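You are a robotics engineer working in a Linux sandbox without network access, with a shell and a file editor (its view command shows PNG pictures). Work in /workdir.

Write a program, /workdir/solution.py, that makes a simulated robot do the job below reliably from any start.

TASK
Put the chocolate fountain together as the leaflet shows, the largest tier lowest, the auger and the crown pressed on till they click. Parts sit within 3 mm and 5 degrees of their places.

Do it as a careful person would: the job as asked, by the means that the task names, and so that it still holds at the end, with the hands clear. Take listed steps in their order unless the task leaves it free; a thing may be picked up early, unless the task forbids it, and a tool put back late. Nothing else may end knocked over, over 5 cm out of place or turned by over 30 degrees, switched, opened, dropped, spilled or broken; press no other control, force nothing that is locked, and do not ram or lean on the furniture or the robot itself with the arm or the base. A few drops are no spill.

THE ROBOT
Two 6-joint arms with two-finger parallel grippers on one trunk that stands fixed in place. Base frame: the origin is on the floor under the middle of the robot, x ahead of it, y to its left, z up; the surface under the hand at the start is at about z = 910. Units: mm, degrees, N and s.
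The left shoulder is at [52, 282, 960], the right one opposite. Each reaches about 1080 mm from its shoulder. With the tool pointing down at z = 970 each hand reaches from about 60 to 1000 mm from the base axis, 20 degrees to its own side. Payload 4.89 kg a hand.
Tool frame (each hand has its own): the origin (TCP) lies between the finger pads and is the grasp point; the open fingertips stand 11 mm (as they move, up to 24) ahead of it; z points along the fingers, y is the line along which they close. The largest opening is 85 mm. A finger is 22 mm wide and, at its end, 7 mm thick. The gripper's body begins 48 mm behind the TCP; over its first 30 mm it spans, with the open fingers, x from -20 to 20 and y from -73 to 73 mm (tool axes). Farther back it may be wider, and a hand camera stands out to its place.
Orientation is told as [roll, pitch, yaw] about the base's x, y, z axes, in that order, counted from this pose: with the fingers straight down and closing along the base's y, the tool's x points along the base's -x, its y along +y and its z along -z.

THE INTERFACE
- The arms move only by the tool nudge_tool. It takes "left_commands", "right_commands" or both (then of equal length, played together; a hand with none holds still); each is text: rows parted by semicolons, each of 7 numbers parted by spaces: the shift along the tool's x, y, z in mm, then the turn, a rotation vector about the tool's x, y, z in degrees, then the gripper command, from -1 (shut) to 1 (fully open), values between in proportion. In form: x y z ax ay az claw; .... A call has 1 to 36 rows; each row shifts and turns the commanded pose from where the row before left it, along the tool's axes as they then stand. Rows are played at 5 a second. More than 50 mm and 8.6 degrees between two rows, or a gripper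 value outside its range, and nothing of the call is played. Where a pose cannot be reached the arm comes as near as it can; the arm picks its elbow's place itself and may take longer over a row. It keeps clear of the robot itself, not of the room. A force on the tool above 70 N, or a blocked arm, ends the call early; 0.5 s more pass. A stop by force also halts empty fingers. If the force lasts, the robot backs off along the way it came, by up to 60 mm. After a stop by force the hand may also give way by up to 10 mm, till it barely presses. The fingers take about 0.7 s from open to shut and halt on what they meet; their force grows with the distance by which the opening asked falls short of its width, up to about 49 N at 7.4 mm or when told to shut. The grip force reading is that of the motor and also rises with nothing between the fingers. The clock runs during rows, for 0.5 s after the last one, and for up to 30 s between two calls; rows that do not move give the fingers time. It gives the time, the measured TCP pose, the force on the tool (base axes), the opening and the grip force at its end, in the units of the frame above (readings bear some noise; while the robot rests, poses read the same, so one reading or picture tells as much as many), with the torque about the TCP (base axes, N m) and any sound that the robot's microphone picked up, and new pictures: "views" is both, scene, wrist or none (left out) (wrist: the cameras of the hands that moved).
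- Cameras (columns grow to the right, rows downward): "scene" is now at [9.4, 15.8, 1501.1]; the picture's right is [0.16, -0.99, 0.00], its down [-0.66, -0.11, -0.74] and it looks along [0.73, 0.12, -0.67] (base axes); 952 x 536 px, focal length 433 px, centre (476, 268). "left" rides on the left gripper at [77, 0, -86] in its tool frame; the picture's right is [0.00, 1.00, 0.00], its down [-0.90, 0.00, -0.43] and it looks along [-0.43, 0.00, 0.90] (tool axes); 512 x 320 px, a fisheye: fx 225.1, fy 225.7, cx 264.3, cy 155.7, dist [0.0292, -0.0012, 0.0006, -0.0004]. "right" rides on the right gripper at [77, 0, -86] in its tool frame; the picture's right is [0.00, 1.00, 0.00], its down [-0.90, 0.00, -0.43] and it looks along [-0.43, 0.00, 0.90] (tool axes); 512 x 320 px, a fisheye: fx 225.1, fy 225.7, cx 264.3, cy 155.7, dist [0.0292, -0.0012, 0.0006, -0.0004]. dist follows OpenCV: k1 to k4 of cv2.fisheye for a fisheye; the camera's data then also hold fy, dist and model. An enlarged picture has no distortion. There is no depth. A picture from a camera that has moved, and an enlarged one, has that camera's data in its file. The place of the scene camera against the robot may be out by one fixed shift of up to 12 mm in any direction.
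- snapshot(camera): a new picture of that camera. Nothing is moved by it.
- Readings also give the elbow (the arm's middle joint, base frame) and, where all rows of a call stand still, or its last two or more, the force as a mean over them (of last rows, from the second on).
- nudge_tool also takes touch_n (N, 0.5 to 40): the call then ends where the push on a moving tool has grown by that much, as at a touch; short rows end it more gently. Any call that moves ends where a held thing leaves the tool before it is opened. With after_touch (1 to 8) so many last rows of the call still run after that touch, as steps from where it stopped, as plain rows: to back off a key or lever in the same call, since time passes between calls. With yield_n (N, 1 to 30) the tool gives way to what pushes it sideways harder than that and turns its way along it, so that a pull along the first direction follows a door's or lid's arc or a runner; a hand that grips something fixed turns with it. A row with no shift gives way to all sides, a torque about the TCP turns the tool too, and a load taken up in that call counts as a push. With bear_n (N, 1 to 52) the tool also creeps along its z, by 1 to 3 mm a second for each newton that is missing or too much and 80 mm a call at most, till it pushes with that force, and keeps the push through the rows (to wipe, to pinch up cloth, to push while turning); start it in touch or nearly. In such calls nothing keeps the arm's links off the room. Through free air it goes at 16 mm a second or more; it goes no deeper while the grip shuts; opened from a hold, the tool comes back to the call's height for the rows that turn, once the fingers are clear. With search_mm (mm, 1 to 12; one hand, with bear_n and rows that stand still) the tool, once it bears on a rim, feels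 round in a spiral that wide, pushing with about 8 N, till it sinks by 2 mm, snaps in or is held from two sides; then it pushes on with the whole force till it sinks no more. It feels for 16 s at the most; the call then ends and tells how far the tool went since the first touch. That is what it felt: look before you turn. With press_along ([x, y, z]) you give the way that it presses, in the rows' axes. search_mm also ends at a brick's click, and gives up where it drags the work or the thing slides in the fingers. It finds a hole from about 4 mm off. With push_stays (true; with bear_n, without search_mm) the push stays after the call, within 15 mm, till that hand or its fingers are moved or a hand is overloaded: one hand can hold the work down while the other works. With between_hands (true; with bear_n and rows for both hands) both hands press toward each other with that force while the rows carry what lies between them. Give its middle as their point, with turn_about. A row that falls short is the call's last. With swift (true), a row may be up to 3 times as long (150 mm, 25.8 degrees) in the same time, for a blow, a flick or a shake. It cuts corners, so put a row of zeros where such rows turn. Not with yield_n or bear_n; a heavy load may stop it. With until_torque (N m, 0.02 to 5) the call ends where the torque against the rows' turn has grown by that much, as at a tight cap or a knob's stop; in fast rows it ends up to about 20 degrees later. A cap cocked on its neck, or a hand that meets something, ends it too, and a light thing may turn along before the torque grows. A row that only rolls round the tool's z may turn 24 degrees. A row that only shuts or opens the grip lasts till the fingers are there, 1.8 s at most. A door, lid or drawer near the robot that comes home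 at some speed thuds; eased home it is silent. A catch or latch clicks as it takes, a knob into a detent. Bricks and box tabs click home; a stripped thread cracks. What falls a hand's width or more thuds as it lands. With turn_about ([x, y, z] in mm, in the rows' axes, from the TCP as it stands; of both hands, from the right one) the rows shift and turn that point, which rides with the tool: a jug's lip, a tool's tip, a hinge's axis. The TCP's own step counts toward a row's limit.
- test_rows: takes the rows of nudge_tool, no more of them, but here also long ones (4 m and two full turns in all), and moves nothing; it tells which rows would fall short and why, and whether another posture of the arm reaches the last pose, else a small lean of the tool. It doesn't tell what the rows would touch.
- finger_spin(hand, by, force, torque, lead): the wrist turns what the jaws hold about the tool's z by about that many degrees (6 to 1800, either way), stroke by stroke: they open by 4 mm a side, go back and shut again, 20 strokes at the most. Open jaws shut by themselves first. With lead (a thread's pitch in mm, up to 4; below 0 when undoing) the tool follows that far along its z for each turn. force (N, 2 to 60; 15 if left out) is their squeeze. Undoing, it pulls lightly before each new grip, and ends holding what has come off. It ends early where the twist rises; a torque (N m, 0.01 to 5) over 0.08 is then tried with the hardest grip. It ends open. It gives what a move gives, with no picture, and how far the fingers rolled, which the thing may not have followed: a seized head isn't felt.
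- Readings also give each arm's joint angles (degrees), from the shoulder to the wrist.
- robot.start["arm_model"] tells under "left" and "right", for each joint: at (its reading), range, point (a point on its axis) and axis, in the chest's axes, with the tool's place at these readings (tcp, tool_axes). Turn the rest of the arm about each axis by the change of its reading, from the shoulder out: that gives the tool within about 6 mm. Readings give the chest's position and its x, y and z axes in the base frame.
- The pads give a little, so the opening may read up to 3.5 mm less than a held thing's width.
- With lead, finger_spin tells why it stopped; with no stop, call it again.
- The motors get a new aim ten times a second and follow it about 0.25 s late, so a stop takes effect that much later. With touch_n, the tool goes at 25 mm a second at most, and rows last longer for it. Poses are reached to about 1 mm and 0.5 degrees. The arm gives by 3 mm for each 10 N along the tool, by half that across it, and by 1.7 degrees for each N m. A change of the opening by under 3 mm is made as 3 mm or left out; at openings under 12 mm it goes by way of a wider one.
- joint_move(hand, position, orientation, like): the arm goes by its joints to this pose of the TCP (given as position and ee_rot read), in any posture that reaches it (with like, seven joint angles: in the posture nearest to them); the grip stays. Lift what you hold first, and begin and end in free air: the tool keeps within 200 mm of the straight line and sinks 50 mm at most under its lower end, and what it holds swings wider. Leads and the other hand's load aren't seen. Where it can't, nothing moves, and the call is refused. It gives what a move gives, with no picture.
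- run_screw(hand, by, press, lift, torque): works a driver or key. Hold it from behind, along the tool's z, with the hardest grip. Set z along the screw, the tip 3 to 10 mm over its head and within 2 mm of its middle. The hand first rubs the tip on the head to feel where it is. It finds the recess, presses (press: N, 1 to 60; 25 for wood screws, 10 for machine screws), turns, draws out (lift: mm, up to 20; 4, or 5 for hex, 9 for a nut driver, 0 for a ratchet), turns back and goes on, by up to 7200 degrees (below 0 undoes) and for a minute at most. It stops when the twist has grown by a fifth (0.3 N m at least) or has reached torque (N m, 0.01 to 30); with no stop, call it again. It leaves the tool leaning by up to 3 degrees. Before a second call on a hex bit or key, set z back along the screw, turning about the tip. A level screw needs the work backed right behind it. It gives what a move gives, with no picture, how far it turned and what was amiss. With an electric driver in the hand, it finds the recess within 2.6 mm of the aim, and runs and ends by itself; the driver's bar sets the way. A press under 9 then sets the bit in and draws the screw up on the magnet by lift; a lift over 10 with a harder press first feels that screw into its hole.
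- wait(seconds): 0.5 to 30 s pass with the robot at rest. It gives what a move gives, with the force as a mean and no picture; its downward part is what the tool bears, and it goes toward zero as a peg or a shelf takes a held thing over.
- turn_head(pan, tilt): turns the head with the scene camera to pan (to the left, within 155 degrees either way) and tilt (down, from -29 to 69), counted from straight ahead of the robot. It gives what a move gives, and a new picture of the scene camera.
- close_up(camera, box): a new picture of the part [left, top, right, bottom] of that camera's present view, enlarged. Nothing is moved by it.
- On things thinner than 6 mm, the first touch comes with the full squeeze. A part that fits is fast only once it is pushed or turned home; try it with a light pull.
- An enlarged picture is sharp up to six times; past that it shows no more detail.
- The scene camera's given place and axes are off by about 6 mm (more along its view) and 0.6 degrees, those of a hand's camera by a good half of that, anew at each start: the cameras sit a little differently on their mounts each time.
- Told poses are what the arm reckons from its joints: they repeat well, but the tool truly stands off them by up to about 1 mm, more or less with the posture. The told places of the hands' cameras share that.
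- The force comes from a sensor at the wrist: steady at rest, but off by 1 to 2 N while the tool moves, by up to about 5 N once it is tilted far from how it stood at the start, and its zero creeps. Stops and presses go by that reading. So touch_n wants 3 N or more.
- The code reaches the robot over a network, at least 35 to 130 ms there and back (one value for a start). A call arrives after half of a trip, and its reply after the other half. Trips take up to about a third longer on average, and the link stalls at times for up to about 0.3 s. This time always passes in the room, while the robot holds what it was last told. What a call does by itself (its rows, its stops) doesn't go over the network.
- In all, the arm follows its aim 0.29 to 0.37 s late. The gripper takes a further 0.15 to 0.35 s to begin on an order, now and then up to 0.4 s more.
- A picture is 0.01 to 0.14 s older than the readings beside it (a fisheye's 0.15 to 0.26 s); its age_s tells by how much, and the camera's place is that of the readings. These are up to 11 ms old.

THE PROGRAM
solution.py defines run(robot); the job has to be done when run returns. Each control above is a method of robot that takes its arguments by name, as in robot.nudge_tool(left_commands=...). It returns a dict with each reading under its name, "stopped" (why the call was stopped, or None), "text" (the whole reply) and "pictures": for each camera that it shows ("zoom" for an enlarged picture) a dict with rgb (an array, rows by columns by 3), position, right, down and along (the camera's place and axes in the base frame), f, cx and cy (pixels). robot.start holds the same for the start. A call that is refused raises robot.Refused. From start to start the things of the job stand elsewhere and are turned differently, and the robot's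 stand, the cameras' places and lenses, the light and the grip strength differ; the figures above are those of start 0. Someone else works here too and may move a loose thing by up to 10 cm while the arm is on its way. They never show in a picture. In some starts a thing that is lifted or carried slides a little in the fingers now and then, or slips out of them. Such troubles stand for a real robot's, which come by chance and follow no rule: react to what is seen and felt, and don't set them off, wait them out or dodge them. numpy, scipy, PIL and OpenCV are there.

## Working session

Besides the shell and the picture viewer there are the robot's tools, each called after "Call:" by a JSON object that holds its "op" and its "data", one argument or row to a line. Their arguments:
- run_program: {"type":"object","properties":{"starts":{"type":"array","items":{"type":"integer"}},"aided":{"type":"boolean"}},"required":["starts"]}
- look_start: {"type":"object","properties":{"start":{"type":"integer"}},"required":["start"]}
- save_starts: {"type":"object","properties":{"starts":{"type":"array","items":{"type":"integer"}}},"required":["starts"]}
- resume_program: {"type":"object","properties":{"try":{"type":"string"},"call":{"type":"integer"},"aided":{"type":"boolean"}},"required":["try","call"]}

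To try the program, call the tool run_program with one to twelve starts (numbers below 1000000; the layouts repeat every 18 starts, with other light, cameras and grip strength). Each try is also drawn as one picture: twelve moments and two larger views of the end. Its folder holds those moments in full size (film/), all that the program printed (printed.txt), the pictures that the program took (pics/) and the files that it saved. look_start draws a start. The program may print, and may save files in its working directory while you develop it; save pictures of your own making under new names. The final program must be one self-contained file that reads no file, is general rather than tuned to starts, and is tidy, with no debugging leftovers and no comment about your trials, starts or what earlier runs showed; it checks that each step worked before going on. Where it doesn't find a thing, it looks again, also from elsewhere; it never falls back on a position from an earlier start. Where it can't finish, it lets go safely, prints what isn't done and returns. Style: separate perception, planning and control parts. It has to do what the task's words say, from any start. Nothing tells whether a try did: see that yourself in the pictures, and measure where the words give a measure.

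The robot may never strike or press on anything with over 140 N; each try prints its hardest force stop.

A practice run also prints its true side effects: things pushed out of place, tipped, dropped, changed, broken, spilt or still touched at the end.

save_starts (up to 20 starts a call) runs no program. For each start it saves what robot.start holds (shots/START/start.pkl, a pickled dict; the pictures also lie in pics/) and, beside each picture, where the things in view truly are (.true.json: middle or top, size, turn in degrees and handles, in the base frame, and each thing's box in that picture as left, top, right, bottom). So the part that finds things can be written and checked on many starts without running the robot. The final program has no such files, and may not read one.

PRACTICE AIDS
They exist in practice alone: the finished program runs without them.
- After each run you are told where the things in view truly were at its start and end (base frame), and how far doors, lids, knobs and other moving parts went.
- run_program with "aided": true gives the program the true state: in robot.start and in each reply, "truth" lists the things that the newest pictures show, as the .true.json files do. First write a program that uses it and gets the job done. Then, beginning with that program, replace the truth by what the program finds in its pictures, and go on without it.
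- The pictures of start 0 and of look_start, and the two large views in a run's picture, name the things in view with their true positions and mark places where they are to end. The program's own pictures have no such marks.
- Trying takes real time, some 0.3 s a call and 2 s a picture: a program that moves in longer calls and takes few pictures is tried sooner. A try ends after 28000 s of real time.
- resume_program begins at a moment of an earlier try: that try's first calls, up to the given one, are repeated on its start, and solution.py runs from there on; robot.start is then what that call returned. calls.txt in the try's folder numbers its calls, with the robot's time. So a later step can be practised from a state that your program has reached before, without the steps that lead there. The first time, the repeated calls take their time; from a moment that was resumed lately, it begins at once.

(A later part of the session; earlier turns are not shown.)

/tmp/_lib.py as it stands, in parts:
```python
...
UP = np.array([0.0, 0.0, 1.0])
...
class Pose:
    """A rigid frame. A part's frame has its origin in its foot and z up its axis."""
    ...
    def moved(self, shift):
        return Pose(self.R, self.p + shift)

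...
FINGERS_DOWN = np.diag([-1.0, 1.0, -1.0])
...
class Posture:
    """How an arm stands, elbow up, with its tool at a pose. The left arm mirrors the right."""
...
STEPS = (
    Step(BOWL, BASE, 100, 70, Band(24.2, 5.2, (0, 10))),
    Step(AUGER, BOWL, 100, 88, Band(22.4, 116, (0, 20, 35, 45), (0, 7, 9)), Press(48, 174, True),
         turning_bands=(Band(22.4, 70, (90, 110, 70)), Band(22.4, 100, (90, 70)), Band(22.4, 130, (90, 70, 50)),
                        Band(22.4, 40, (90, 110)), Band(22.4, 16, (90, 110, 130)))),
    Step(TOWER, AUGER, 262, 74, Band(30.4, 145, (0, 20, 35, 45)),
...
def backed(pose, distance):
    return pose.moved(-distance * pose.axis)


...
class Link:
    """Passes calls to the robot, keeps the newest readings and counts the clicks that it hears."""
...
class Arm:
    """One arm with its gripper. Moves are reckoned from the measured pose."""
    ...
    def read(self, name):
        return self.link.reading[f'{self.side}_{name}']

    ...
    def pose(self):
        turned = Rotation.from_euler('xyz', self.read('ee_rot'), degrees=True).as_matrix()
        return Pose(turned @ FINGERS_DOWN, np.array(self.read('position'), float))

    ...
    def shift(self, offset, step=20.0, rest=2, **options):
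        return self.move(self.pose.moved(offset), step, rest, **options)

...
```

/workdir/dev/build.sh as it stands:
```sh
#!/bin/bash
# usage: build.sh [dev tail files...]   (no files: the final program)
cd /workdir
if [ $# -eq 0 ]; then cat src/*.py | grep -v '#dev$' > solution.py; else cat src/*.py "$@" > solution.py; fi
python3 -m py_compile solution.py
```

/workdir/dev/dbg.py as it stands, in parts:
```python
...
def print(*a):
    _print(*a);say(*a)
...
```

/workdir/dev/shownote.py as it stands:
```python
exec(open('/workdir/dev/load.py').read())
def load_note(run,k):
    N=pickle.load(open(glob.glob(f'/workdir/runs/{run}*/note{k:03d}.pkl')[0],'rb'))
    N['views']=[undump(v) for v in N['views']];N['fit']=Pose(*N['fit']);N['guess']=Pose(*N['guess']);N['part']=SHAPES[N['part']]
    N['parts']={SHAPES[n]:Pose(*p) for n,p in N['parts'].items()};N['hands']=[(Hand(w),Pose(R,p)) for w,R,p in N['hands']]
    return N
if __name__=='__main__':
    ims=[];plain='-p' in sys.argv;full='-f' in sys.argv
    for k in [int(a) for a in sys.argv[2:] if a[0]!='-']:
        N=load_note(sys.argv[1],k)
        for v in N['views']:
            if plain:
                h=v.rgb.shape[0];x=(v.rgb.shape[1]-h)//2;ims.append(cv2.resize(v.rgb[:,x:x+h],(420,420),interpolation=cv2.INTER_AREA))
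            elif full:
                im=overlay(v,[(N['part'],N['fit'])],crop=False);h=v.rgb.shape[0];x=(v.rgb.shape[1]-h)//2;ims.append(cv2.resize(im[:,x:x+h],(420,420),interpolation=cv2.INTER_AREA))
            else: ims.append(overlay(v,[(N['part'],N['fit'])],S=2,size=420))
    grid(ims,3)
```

```bash
cd /workdir && cat > dev/tail_p.py <<'E'
def run(robot):
    link=Link(robot);arm=Arm(link,'right');arm.claw=-1
    print(arm.pose.p,arm.pose.R,robot.start['right_joint angles'],robot.start['left_position'],robot.start['left_joint angles'],robot.start['right_elbow'],robot.start['left_elbow'])
    P=Posture('right',arm.pose);print(P.stretch,P.roll,P.wrist_bend,P.joints)
    d=arm.pose.R.T@(-30*UP)
    r=robot.test_rows(right_commands=';'.join([' '.join(f'{v:.2f}' for v in d)+' 0 0 0 -1']*7))
    print({k:v for k,v in r.items() if k!='pictures'})
    r=arm.shift(-80*UP,4.0,touch_n=6);print(r['text'][:900])
E
dev/build.sh dev/dbg.py dev/tail_p.py
```

```text
(no output)
```

Call:
{"op": "resume_program", "data": {
  "try": "034_start2048",
  "call": 247
}}

```text
start 2048: the program ran to its end; ended at 572 s after 2 calls; force stops 0; side effects: cf tower is still touched; picture: runs/035_start2048/film.png
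truly, at the start (base frame, mm): fountain motor base middle [533.0, -282.0, 960.0], turned 88.0 degrees; fountain bowl middle [567.0, -68.0, 941.0], turned -100.0 degrees; fountain tower middle [593.0, 100.0, 1009.0], turned -90.0 degrees; large tier middle [483.0, 107.0, 934.0], turned -90.0 degrees; medium tier middle [448.0, 251.0, 934.0], turned 111.0 degrees; small tier middle [445.0, 389.0, 934.0], turned 148.0 degrees; auger guide middle [594.0, 244.0, 928.0], turned -108.0 degrees; auger middle [592.0, 190.0, 1006.0], turned -90.0 degrees; fountain crown middle [602.0, 333.0, 938.0], turned -132.0 degrees; fountain parts board middle [523.0, 129.0, 922.0], turned -90.0 degrees; cream jug middle [760.0, 192.0, 960.0], turned 150.0 degrees; bean cup middle [727.0, 390.0, 948.0], turned -180.0 degrees; kitchen scale tare button middle [714.0, -85.0, 929.0], slid to -0.0 (shut 0.0, open 2.0); orange half middle [720.0, -304.0, 940.0], turned 90.0 degrees
truly, at the end (base frame, mm): fountain motor base middle [532.0, -282.0, 960.0], turned 88.0 degrees; fountain bowl middle [528.0, -282.0, 1002.0], turned -114.0 degrees; fountain tower middle [529.0, -282.0, 1222.0], turned -60.0 degrees; large tier middle [483.0, 107.0, 934.0], turned -90.0 degrees; medium tier middle [448.0, 251.0, 934.0], turned 111.0 degrees; small tier middle [445.0, 389.0, 934.0], turned 148.0 degrees; auger guide middle [594.0, 244.0, 928.0], turned -108.0 degrees; auger middle [528.0, -282.0, 1085.0], turned 17.0 degrees; fountain crown middle [602.0, 333.0, 938.0], turned -132.0 degrees; orange half middle [720.0, -304.0, 940.0], turned 90.0 degrees; orange half middle [732.0, -387.0, 940.0], turned 90.0 degrees; serving board middle [730.0, -387.0, 916.0], turned 90.0 degrees
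truly, parts that move: kitchen scale tare button slides from 0 (shut) to 2 (open) mm: -0 at the start, -0 to -0 on the way, -0 at the end; baking top drawer slides from 0 (shut) to 355 (open) mm: 0 at the start, 0 to 0 on the way, 0 at the end; mixing left drawer slides from 0 (shut) to 355 (open) mm: 0 at the start, 0 to 0 on the way, 0 at the end
[ 529.1 -273.4 1349.7] [[ 0.   -1.   -0.  ]
 [-0.71 -0.   -0.7 ]
 [ 0.7   0.   -0.71]] [20.3, 15.0, 0.0, 47.0, 43.0, 131.1, -62.7] [529.8, -90.9, 1363.2] [20.5, 10.8, 0.0, 65.7, 101.0, 41.9, -58.5] [160.1, -375.2, 1371.0] [132.1, 385.9, 1377.0]
749.4152482863367 -62.63473574701032 48.89230608073668 [[  13.55 -294.31  960.  ]
 [ 116.69 -256.19 1370.53]
 [ 163.14 -381.88 1370.53]
 [ 487.72 -261.93 1554.72]
 [ 441.26 -136.23 1554.72]
 [ 529.9  -103.48 1522.01]]
{'stopped': None, 'text': 'right hand would fall short: row 2, 3, 4, 5, 6, 7 (row 2: the arm would meet the other arm; short by 10.0 mm and 0.0 degrees; no clear posture reaches the last pose from here; it does with the tool turned by [-11.0, -8.0, 8.0] degrees about the base axes)', 'right hand would fall short': 'row 2, 3, 4, 5, 6, 7 (row 2: the arm would meet the other arm; short by 10.0 mm and 0.0 degrees; no clear posture reaches the last pose from here; it does with the tool turned by [-11.0, -8.0, 8.0] degrees about the base axes)'}
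clock: 572.2
left_position: [529.8, -90.9, 1363.2]
left_ee_rot: [-0.1, -52.6, -90.0]
left_force: [0.2, -0.7, 0.5]
left_moment: [0.25, -0.02, 0.11]
left_width: 85.2
left_grasp_force: 0.0
left_joint angles: [20.5, 10.8, 0.0, 65.7, 101.0, 41.9, -58.5]
left_elbow: [132.1, 385.9, 1377.0]
right_position: [529.1, -273.2, 1299.6]
right_ee_rot: [0.3, 44.6, 90.3]
right_force: [0.7, -2.2, -2.0]
right_moment: [0.1, 0.08, -0.09]
right_width: 30.3
right_grasp_force: 37.9
right_joint angles: [20.3, 11.6, 0.0, 59.3, 51.9, 131.1, -62.6]
right_elbow: [138.1, -383.8, 1375.8]
right hand out of reach, approached as far as the arm can: row 14 (row 14: the arm would meet the other arm; short by 4.0 mm and 0.0 degrees)
right joints allow a turn about the tool's z of: [230.0, 0.0]
chest position: [0.1, -0.1, 959.9]
chest axes: [[1.0, 0.0, 0.0], [0.0, 1.0, 0.0], [0.0, 0.0, 1.0]]
head pan, tilt: [0.0, 42.0]
```

```bash
cd /workdir && cat > dev/h4.py <<'E'
exec(open('/workdir/dev/shownote.py').read().split("if __name__")[0])
def spine(side,tool):
    j=Posture(side,tool).joints
    big=np.vstack([np.linspace(a,b,8) for a,b in zip(j[1:],j[2:])])
    hand=tool([[0,0,-200],[0,0,-160],[0,0,-120],[0,0,-80],[0,0,-40],[50,0,-95]])
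    return np.vstack([big,hand])
def gap(l,r): return cdist(spine('left',l),spine('right',r)).min()
def P(p,e): return Pose(Rotation.from_euler('xyz',e,degrees=True).as_matrix()@FINGERS_DOWN,np.array(p))
L=P([529.8,-90.9,1363.2],[-.1,-52.6,-90]);R=P([529.1,-273.2,1299.6],[.3,44.6,90.3])
print('fail',gap(L,R),gap(L,R.moved(50*UP)),gap(L,R.moved(-150*UP)))
out=[]
for f in sorted(glob.glob('runs/028*/note*.pkl')+glob.glob('runs/026*/note*.pkl')+glob.glob('runs/034*/note*.pkl')):
    N=pickle.load(open(f,'rb'));l,r=[Pose(R,p) for w,R,p in N['hands']]
    if N['tag']=='held':
        st=[s for s in STEPS if s.part.name==N['part']][0];g=min(gap(l,r.moved(-d*UP)) for d in np.linspace(0,st.entry+25-st.seat,4))
    elif N['tag']=='confirm':
        g=min(gap(l,r),gap(l,backed(r,-70)),gap(backed(l,-70) if l.p[2]<1250 else l,r))
    else: g=gap(l,r)
    out.append((g,f[5:],N['tag'],N['part'],l.p.round(),r.p.round()))
out.sort(key=lambda o:o[0])
for t in ('held','confirm','see'):
    o=[o for o in out if o[2]==t];print(t,len(o),np.percentile([x[0] for x in o],[0,1,5,25,50]))
    for x in o[:7]: print('  %.0f'%x[0],*x[1:])
E
python3 dev/h4.py
```

```text
fail 91.62337039872712 127.00240868671415 79.06547473511435
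held 278 [ 45.89 185.53 210.65 222.61 224.92]
  46 034_start2048/note024.pkl held tower [ 530.  -91. 1363.] [ 529. -274. 1365.]
  93 034_start2036/note014.pkl held auger [ 649.  -36. 1201.] [ 652. -211. 1176.]
  185 028_start315/note016.pkl held large tier [ 548. -138. 1315.] [ 543. -324. 1239.]
  186 028_start318/note012.pkl held tower [ 534. -240. 1362.] [ 599. -420. 1364.]
  191 028_start322/note019.pkl held medium tier [ 531. -197. 1315.] [ 527. -384. 1239.]
  193 028_start335/note017.pkl held large tier [ 578. -188. 1315.] [ 575. -377. 1223.]
  194 028_start320/note019.pkl held large tier [ 529.  -92. 1314.] [ 522. -279. 1238.]
confirm 413 [168.08 186.92 246.53 374.96 457.02]
  168 026_start309/note025.pkl confirm small tier [ 429.  469. 1289.] [ 404.  387. 1060.]
  171 026_start306/note024.pkl confirm small tier [ 430.  469. 1290.] [ 494.  453. 1022.]
  177 028_start324/note022.pkl confirm small tier [ 430.  470. 1289.] [ 494.  450. 1013.]
  179 028_start322/note031.pkl confirm crown [ 430.  470. 1290.] [ 506.  294. 1072.]
  186 028_start331/note031.pkl confirm small tier [ 430.  470. 1290.] [ 497.  333. 1030.]
  192 026_start312/note034.pkl confirm guide [ 430.  470. 1295.] [ 494.  290. 1041.]
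  196 026_start312/note028.pkl confirm small tier [ 430.  471. 1290.] [ 378.  272. 1028.]
see 318 [ 91.16  91.24 215.66 222.48 224.96]
  91 034_start2048/note028.pkl see tower [ 530.  -91. 1363.] [ 529. -275. 1297.]
  91 034_start2048/note029.pkl see tower [ 530.  -91. 1363.] [ 529. -275. 1297.]
  91 034_start2048/note027.pkl see tower [ 530.  -91. 1363.] [ 529. -275. 1297.]
  91 034_start2048/note030.pkl see tower [ 530.  -91. 1363.] [ 529. -275. 1297.]
  91 034_start2048/note025.pkl see tower [ 530.  -91. 1363.] [ 529. -275. 1298.]
  91 034_start2048/note026.pkl see tower [ 530.  -91. 1363.] [ 529. -275. 1298.]
  91 034_start2036/note015.pkl see auger [ 649.  -36. 1201.] [ 662. -160. 1187.]
```

```bash
cd /workdir && ls && wc -l src/* dev/src/* 2>/dev/null; cat dev/build.sh
```

```text
__pycache__
dev
mont.py
pics
runs
shots
solution.py
src
start0
   104 src/00_head.py
   343 src/10_shapes.py
   138 src/20_camera.py
   212 src/30_fit.py
   212 src/35_find.py
   477 src/40_plan.py
   199 src/50_control.py
   206 src/60_look.py
   266 src/70_job.py
  2157 total
#!/bin/bash
# usage: build.sh [dev tail files...]   (no files: the final program)
cd /workdir
if [ $# -eq 0 ]; then cat src/*.py | grep -v '#dev$' > solution.py; else cat src/*.py "$@" > solution.py; fi
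python3 -m py_compile solution.py
```

```bash
cd /workdir && cat src/00_head.py src/10_shapes.py
```

```text
"""Assemble the chocolate fountain in the leaflet's order.

Perception finds the parts by fitting their known outlines to camera pictures,
planning chooses grips that the arms can reach and that keep clear of the other
parts, control moves the arms, and the job at the end ties the three together.
Units are mm, degrees and N, in the robot's base frame.
"""
import functools
import itertools
from dataclasses import dataclass, replace

import cv2
import numpy as np
from scipy.optimize import least_squares
from scipy.sparse.csgraph import dijkstra
from scipy.spatial.distance import cdist
from scipy.spatial.transform import Rotation

COUNTER_Z = 910.0
BOARD_Z = COUNTER_Z + 9.0
BOARD_HALF = np.array([105.0, 290.0])
SCALE_Z = COUNTER_Z + 18.0
SCALE_HALF = np.array([110.0, 85.0])
UP = np.array([0.0, 0.0, 1.0])


# =============================================================================
# Geometry
# =============================================================================

def unit(v):
    v = np.asarray(v, float)
    return v / np.maximum(np.linalg.norm(v, axis=-1, keepdims=True), 1e-9)


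def turn(rotvec):
    """Rotation matrix for a rotation vector in degrees."""
    return Rotation.from_rotvec(np.array(rotvec, float), degrees=True).as_matrix()


def rotvec_of(matrix):
    return Rotation.from_matrix(matrix).as_rotvec(degrees=True)


def angle_between(a, b):
    return float(np.degrees(np.arccos(np.clip(unit(a) @ unit(b), -1, 1))))


def swing(a, b):
    """The smallest rotation that takes direction a to direction b."""
    axis = np.cross(a, b)
    if np.linalg.norm(axis) < 1e-9:
        axis = np.cross(a, [0.6, 0.8, 0.01])
    return turn(unit(axis) * angle_between(a, b))


@dataclass(frozen=True, eq=False)
class Pose:
    """A rigid frame. A part's frame has its origin in its foot and z up its axis."""
    R: np.ndarray
    p: np.ndarray

    @staticmethod
    def along(foot, axis=UP):
        return Pose(swing(UP, axis), np.array(foot, float))

    @property
    def axis(self):
        return self.R[:, 2]

    @property
    def tilt(self):
        return angle_between(self.axis, UP)

    def __call__(self, points):
        return np.asarray(points, float) @ self.R.T + self.p

    def __matmul__(self, other):
        return Pose(self.R @ other.R, self(other.p))

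    def inverse(self):
        return Pose(self.R.T, -self.R.T @ self.p)

    def at(self, height):
        return self.p + height * self.axis

    def moved(self, shift):
        return Pose(self.R, self.p + shift)

    def turned(self, rotation, pivot):
        return Pose(rotation @ self.R, pivot + rotation @ (self.p - pivot))


IDENTITY = Pose(np.eye(3), np.zeros(3))


def same_pose(a, b, distance, angle):
    return np.linalg.norm(a.p - b.p) < distance and np.linalg.norm(rotvec_of(a.R.T @ b.R)) < angle


def correction(old, new):
    """The smallest motion that takes a round part from one pose to another."""
    rotation = swing(old.axis, new.axis)
    return Pose(rotation, new.p - rotation @ old.p)


# =============================================================================
# The parts, as solids turned about their axes
# =============================================================================

class Shape:
    """A closed profile of (radius, height, shows as an edge), run anticlockwise.

    `rests` are the tilts other than upright at which the part can lie.
    """

    spins = False

    def __init__(self, name, profile, white=False, rests=()):
        self.name, self.white, self.rests = name, white, rests
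        profile = np.array(profile, float)
        self.corners, self.crisp = profile[:, :2], profile[:, 2] > 0
        self.sides = np.roll(self.corners, -1, 0) - self.corners
        self.normals = unit(self.sides[:, ::-1] * [1, -1])
        self.radius, self.height = self.corners.max(0)
        self.lying_tilt = next((tilt for tilt in rests if tilt > 70), None)
        self.tumbles = 180 in rests

    @property
    def bulk_radius(self):
        return np.hypot(self.radius, self.height / 2)

    def skin(self):
        """Points spread over the part's surface, in its own frame."""
        spacing = max(5.0, self.radius / 8)
        rings = [corner + side * share for corner, side in zip(self.corners, self.sides)
                 for share in np.arange(0, 1, spacing / np.linalg.norm(side))]
        return np.vstack([r * circle(np.arange(0, 2 * np.pi, spacing / max(r, 1)))[0] + h * UP for r, h in rings])

    def middle(self, pose):
        return pose.at(self.height / 2)

    def slid(self, pose, distance):
        """The pose moved along its axis in the way that changes the part's look least."""
        return pose.moved(distance * pose.axis)

    def attitudes(self, tilts):
        """Rotations that tip the part by these tilts toward all sides, closely enough for a search."""
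        result = []
        for tilt in tilts:
            count = int(np.ceil(2 * np.pi * np.sin(np.radians(tilt)) * self.bulk_radius / 7.0 + 1e-6))
            spins = range(0, 360, 90) if self.spins else [0]
            result += [turn([0, 0, 360 * k / count]) @ turn([0, tilt, 0]) @ turn([0, 0, spin])
                       for k in range(count) for spin in spins]
        return result

    def flipped(self, pose):
        """The pose turned end for end, with the part's widest stretch where it was."""
        waist = self.corners[self.corners[:, 0] > 0.98 * self.radius, 1].mean()
        return pose.turned(turn(180 * pose.R[:, 0]), pose.at(waist))

    def lookalikes(self, pose):
        """The pose, and others that a distant picture may have been taken for."""
        poses = [pose, self.flipped(pose)] if pose.tilt > 15 or self.tumbles else [pose]
        rotations = self.attitudes((0, *self.rests)) if self.tumbles else []
        return poses + [pose.turned(rotation @ pose.R.T, self.middle(pose)) for rotation in rotations]

    def bottom(self, pose):
        """The height of the part's lowest point."""
        return self.middle(pose)[2] - self.depth_below_middle(pose.axis)

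    def hull(self, pose):
        """Points round the part's foot and top."""
        angles = np.radians(np.arange(0, 360, 30))
        return pose([[self.radius * np.cos(a), self.radius * np.sin(a), h] for a in angles for h in (0, self.height)])

    def depth_below_middle(self, axis):
        """How far the part reaches down from its middle with its axis so."""
        across = np.hypot(axis[0], axis[1])
        return float(np.max(self.corners[:, 0] * across - (self.corners[:, 1] - self.height / 2) * axis[2]))

    def distance(self, points):
        """Distance of points in the part's frame from its surface, below zero inside."""
        flat = np.column_stack([np.hypot(points[:, 0], points[:, 1]), points[:, 2]])[:, None] - self.corners
        share = np.clip((flat * self.sides).sum(-1) / (self.sides ** 2).sum(-1), 0, 1)
        nearest = np.linalg.norm(flat - share[..., None] * self.sides, axis=-1).min(1)
        rise = np.where(self.sides[:, 1] == 0, 1e-9, self.sides[:, 1])
        level = flat[..., 1] / rise
        crossings = ((level >= 0) & (level < 1) & (level * self.sides[:, 0] > flat[..., 0])).sum(1)
        return np.where(crossings % 2, -nearest, nearest)

    def may_hide(self, pose, point, radius, eye):
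        """Whether the part at a pose comes near the line of sight to a ball."""
        sight, offset = point - eye, self.middle(pose) - eye
        miss = offset - np.clip(offset @ sight / (sight @ sight), 0, 1) * sight
        return np.linalg.norm(miss) < self.bulk_radius + radius

    def hides(self, points, eye):
        """Which points the part hides from the eye, all in the part's frame."""
        ray = unit(eye - points)[:, None]
        start = points[:, None]
        (r0, h0), (dr, dh) = self.corners.T, self.sides.T
        dh = np.where(dh == 0, 1e-3, dh)
        cone, slope = dr * (start[..., 2] - h0) + dh * r0, dr * ray[..., 2]
        a = dh ** 2 * (ray[..., :2] ** 2).sum(-1) - slope ** 2
        b = dh ** 2 * (ray[..., :2] * start[..., :2]).sum(-1) - cone * slope
        c = dh ** 2 * (start[..., :2] ** 2).sum(-1) - cone ** 2
        square = b ** 2 - a * c
        hidden = np.zeros(square.shape, bool)
        for sign in (-1, 1):
            t = (-b + sign * np.sqrt(np.abs(square))) / np.where(a == 0, 1e-12, a)
            share = (start[..., 2] + t * ray[..., 2] - h0) / dh
            hidden |= (square > 0) & (t > 0.3) & (share >= 0) & (share <= 1)
        return hidden.any(1)

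    def edges(self, eye, spacing):
        """Points on the creases and outlines that face the eye, their tangents and outward normals."""
        found = []
        for k, (r, h) in enumerate(self.corners):
            count = int(np.clip(2 * np.pi * r / spacing, 12, 160 / spacing))
            out, along = circle((np.arange(count) + 0.37 * k) * 2 * np.pi / count)
            points = r * out + h * UP
            normals = [n[0] * out + n[1] * UP for n in self.normals[[k - 1, k]]]
            before, after = (((eye - points) * n).sum(1) > 0 for n in normals)
            keep = (r > 0) & ((before | after) if self.crisp[k] else (before != after))
            found.append((points[keep], along[keep], unit(sum(normals))[keep]))
        for (r, h), (dr, dh), (nr, nh) in zip(self.corners, self.sides, self.normals):
            count = int(np.hypot(dr, dh) / spacing)
            reach = nr * np.hypot(eye[0], eye[1])
            level = nr * r - nh * (eye[2] - h)
            if count and r + dr / 2 > 0 and abs(level) < abs(reach):
                for sign in (-1, 1):
                    out, _ = circle(np.full(count, np.arctan2(eye[1], eye[0]) + sign * np.arccos(level / reach)))
                    share = (np.arange(count)[:, None] + 0.5) / count
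                    found.append(((r + share * dr) * out + (h + share * dh) * UP,
                                  unit(dr * out + dh * UP), nr * out + nh * UP))
        return [np.vstack(column) for column in zip(*found)]

    def outline(self, pose, eye, spacing=1.5):
        """The edge points that the eye sees of the part at a pose, and their tangents."""
        eye = pose.inverse()(eye)
        points, tangents, normals = self.edges(eye, spacing)
        seen = ~self.hides(points + 0.15 * normals, eye)
        return pose(points[seen]), tangents[seen] @ pose.R.T


class Auger(Shape):
    """A shaft with a screw flight, so that its turn about its own axis shows too."""

    spins = True
    flight_radius, pitch, flight_from, flight_to, flight_thickness = 11.2, 20.0, 16.0, 156.0, 1.3

    def __init__(self, name, profile):
        super().__init__(name, profile, white=True, rests=(90,))
        self.radius = self.flight_radius
        bulk = rod(name, self.radius, self.height)
        self.skin, self.distance, self.depth_below_middle = bulk.skin, bulk.distance, bulk.depth_below_middle

    def slid(self, pose, distance):
        return pose @ Pose(turn([0, 0, 360 * distance / self.pitch]), distance * UP)

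    def lookalikes(self, pose):
        flipped = pose.turned(turn(180 * pose.R[:, 0]), self.middle(pose))
        ends = [pose] + [self.slid(flipped, d).moved(-d * flipped.axis) for d in (0, 5, 10, 15) if pose.tilt > 15]
        return [self.slid(end, distance) for end in ends for distance in (0, -5, 5, -10, 10)]

    def edges(self, eye, spacing):
        heights = np.arange(self.flight_from, self.flight_to, spacing * 0.4)
        out, along = circle(2 * np.pi * (heights - self.flight_from) / self.pitch)
        tangents = unit(along * self.flight_radius + UP * self.pitch / (2 * np.pi))
        middle = self.flight_radius * out + heights[:, None] * UP
        sight = unit(eye - middle)
        outward = np.sign((sight * out).sum(1, keepdims=True))
        rise = -outward * np.sign((sight * np.cross(out, tangents)).sum(1, keepdims=True))
        flight = middle + rise * UP * self.flight_thickness / 2, tangents, unit(out + rise * UP)
        return [np.vstack(pair) for pair in zip(super().edges(eye, spacing), flight)]

    def hides(self, points, eye):
        path = points[:, None] + np.linspace(1.5, 40, 28)[:, None] * unit(eye - points)[:, None]
        turns = (path[..., 2] - self.flight_from) / self.pitch
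        inside = (np.hypot(path[..., 0], path[..., 1]) < self.flight_radius) & (turns > 0)
        inside &= path[..., 2] < self.flight_to
        layer = np.floor(turns - np.unwrap(np.arctan2(path[..., 1], path[..., 0]), axis=1) / (2 * np.pi))
        crosses = (np.diff(layer, axis=1) != 0) & inside[:, 1:] & inside[:, :-1]
        return crosses.any(1) | super().hides(points, eye)


class Handle(Shape):
    """The handle of a jug or a cup, toward x in its frame. The skin takes in the spout opposite."""

    spins = True
    thickness = 14.0

    def __init__(self, vessel, reach):
        super().__init__('handle', np.column_stack([vessel.corners, vessel.crisp]))
        rim, height = self.radius, self.height
        bends = np.array([[rim + 2, 0, 0.27], [reach - 4, 0, 0.3], [reach, 0, 0.4], [reach, 0, 0.72],
                          [reach - 8, 0, 0.83], [rim + 6, 0, 0.87]]) * [1, 1, height]
        self.line = np.vstack([np.linspace(a, b, int(np.linalg.norm(b - a) / 2), False)
                               for a, b in zip(bends, bends[1:])])
        tube = self.line[::2, None] + self.thickness / 2 * np.vstack([np.eye(3), -np.eye(3)])
        self.skin = np.vstack([*tube, [[-rim - 7, y, height] for y in (-8, 0, 8)]])

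    def edges(self, eye, spacing):
        tangents = unit(np.gradient(self.line, axis=0))
        aside = unit(np.cross(tangents, eye - self.line))
        normals = np.vstack([aside, -aside])
        return np.tile(self.line, (2, 1)) + self.thickness / 2 * normals, np.tile(tangents, (2, 1)), normals


def circle(angles):
    """Outward and along-the-circle directions at these angles."""
    cos, sin, zero = np.cos(angles), np.sin(angles), np.zeros(len(angles))
    return np.column_stack([cos, sin, zero]), np.column_stack([-sin, cos, zero])


def rod(name, radius, height):
    return Shape(name, [(0, 0, 0), (radius, 0, 1), (radius, height, 1), (0, height, 0)])


def vessel_shape(name, foot, rim, height):
    return Shape(name, [(0, 0, 0), (foot, 0, 1), (rim, height, 1), (rim - 2.5, height, 1),
                        (foot - 2.5, 5, 0), (0, 5, 0)])


def tier_shape(name, bore, radius):
    collar = bore + 3.5
    return Shape(name, [(radius, 0, 1), (radius - 2.8, 7.8, 0), ((radius + collar) / 2, 13.7, 0), (collar, 18, 1),
                        (collar - 0.2, 29.3, 0), (collar - 0.5, 30, 1), (bore, 30, 1), (bore, 16.3, 1),
                        (bore + 2, 15, 0), ((radius + collar) / 2 - 1, 12, 0), (radius - 4, 6, 0), (radius - 2, 0, 1)],
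                 rests=(10, 20))


BASE = Shape('base', [(0, 0, 0), (69.8, 0, 0), (71, 6, 0), (72, 9, 0), (64.3, 65.2, 0), (60, 70, 0), (56, 70, 1),
                      (54.3, 73.8, 0), (53, 77, 1), (48.8, 77, 1), (45.9, 74, 1), (45.9, 70, 1), (4, 70, 0),
                      (4, 98.6, 0), (2.6, 100, 1), (0, 100, 0)])
BOWL = Shape('bowl', [(4.6, 0, 1), (44, 0, 1), (45, 4, 0), (80.2, 32.2, 1), (80.2, 44, 1), (77.5, 44.2, 1),
                      (77.6, 33, 1), (40, 4, 1), (12.1, 4, 0), (12.1, 16.5, 1), (10.6, 18, 1), (4.6, 18, 1)],
             rests=(7, 15))
AUGER = Auger('auger', [(4.2, 0, 1), (8.1, 0, 1), (8.1, 13.6, 1), (4, 13.6, 0), (4, 172.6, 0), (2.6, 174, 1),
                        (0, 174, 0), (0, 12, 0), (4.2, 12, 0)])
TOWER = Shape('tower', [(12.5, 0, 1), (21.9, 0, 1), (21.9, 71.3, 1), (19.6, 72, 0), (19.6, 106.8, 1), (17.4, 107, 0),
                        (17.4, 141.6, 1), (15.2, 142, 0), (15.2, 179.2, 0), (14.6, 180, 1), (12.4, 180, 1)],
              rests=(90,))
LARGE_TIER = tier_shape('large tier', 20.0, 60.0)
MEDIUM_TIER = tier_shape('medium tier', 17.8, 49.0)
SMALL_TIER = tier_shape('small tier', 15.6, 38.0)
GUIDE = Shape('guide', [(6.1, 0, 1), (10.8, 0, 1), (12.1, 1.3, 1), (12.1, 7, 0), (15, 7, 1), (15, 16.8, 1),
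                        (14, 18, 0), (4.4, 18, 1), (4.4, 2.2, 1)], white=True, rests=(25, 58, 90, 160, 180))
CROWN = Shape('crown', [(15.7, 0, 1), (18.6, 0, 1), (18.6, 26.2, 1), (27, 37, 1), (24.6, 38, 1), (15.6, 26.3, 1),
                        (10.4, 26.3, 1), (10.5, 23, 0), (15.7, 23, 0)], rests=(17, 62, 77, 90, 180))
JUG = vessel_shape('jug', 38.5, 45.0, 100.0)
CUP = vessel_shape('cup', 31.0, 36.0, 75.0)
HANDLES = {JUG: Handle(JUG, 84.0), CUP: Handle(CUP, 74.0)}


# =============================================================================
# The robot's own shape
# =============================================================================

FINGERS_DOWN = np.diag([-1.0, 1.0, -1.0])
MAX_OPENING = 85.0
PAD_HALF_WIDTH = 11.0
CAMERA_ON_TOOL = np.array([77.0, 0.0, -86.0])
SIDE_SIGN = {'left': 1.0, 'right': -1.0}


def other(side):
    return 'left' if side == 'right' else 'right'


def fingertip_reach(opening):
    """How far the fingertips stand ahead of the TCP."""
    return np.sqrt(57.15 ** 2 - (opening / 2 - 4.9) ** 2) - 33.0


class Hand:
    """The gripper at one opening, as boxes in the tool's frame."""

    def __init__(self, opening):
        tip, gap = fingertip_reach(opening), opening / 2
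        finger = [(-11, gap, tip - 22, 11, gap + 8, tip), (-11, gap, tip - 38, 11, gap + 14, tip - 22),
                  (-16, gap, tip - 54, 16, gap + 33, tip - 36), (-18, gap / 2, -85, 18, gap / 2 + 55, tip - 54)]
        mirrored = [(x0, -y1, z0, x1, -y0, z1) for x0, y0, z0, x1, y1, z1 in finger]
        body = [(-20, -40, -85, 20, 40, -44), (-38, -38, -242, 38, 38, -85),
                (-52, -16, -113, -20, 16, -75), (20, -14, -112, 97, 14, -76)]
        self.low, self.high = np.split(np.array(finger + mirrored + body, float), 2, axis=1)
        self.corners = np.vstack([np.where(pick, self.high, self.low) for pick in itertools.product((0, 1), repeat=3)])

    def distance(self, points):
        outside = np.maximum(np.maximum(self.low - points[:, None], points[:, None] - self.high), 0)
        return np.sqrt((outside ** 2).sum(-1).min(1))

    def may_hide(self, *_):
        return True

    def hides(self, points, eye):
        others = ~np.all((self.low < eye) & (eye < self.high), axis=1)
        ray = (eye - points)[:, None] + 1e-9
        cuts = (self.low[others] - points[:, None]) / ray, (self.high[others] - points[:, None]) / ray
        enter, leave = np.minimum(*cuts).max(-1), np.maximum(*cuts).min(-1)
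        return ((enter < leave) & (leave > 0) & (enter < 1)).any(1)


class Posture:
    """How an arm stands, elbow up, with its tool at a pose. The left arm mirrors the right."""

    shoulder = np.array([60.0, -420.0, 960.0])
    upper_arm, forearm, wrist_offset, wrist_link, tool_length = 425.0, 392.0, 134.0, 100.0, 242.0

    def __init__(self, side, pose):
        mirror = np.array([1.0, -SIDE_SIGN[side], 1.0])
        across, along = pose.R[:, 0] * mirror, pose.axis * mirror
        centre = pose.p * mirror - self.tool_length * along - self.shoulder
        heading = np.arctan2(centre[1], centre[0]) - np.arcsin(self.wrist_offset / max(np.hypot(*centre[:2]), 135))
        outward = np.array([np.cos(heading), np.sin(heading), 0.0])
        aside = np.array([-outward[1], outward[0], 0.0])
        link = np.cross(along, aside)
        self.wrist_bend = float(np.degrees(np.arcsin(min(np.linalg.norm(link), 1.0))))
        link = unit(link)
        self.roll = float(np.degrees(np.arctan2(np.cross(across, link) @ along, -link @ across))) * mirror[1]
        wrist = centre - self.wrist_offset * aside - self.wrist_link * link
        self.stretch = float(np.linalg.norm(wrist))
        spread = (self.upper_arm ** 2 + self.stretch ** 2 - self.forearm ** 2) / (2 * self.upper_arm * self.stretch)
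        rise = np.arctan2(wrist[2], wrist @ outward) + np.arccos(np.clip(spread, -1, 1))
        elbow = self.upper_arm * (np.cos(rise) * outward + np.sin(rise) * UP)
        offset = self.wrist_offset * aside
        joints = [offset, elbow + offset, elbow, wrist, wrist + offset, centre]
        self.joints = (np.array(joints) + self.shoulder) * mirror

    @property
    def possible(self):
        return 260 < self.stretch < 806 and abs(self.roll) < 168 and self.wrist_bend > 25

    def distance(self, points):
        """How far each point lies from the arm's links."""
        start, span = self.joints[:-1], np.diff(self.joints, axis=0)
        offset = points[:, None] - start
        share = np.clip((offset * span).sum(-1) / (span ** 2).sum(-1), 0, 1)
        return np.sqrt(((offset - share[..., None] * span) ** 2).sum(-1).min(1)) - 62.0

    def may_hide(self, _, point, radius, eye):
        return self.distance(np.linspace(point, eye, 20)[:-2]).min() < radius

    def hides(self, points, eye):
        return (self.distance(np.linspace(points, eye, 20)[:-2].reshape(-1, 3)).reshape(-1, len(points)) < -10).any(0)
```

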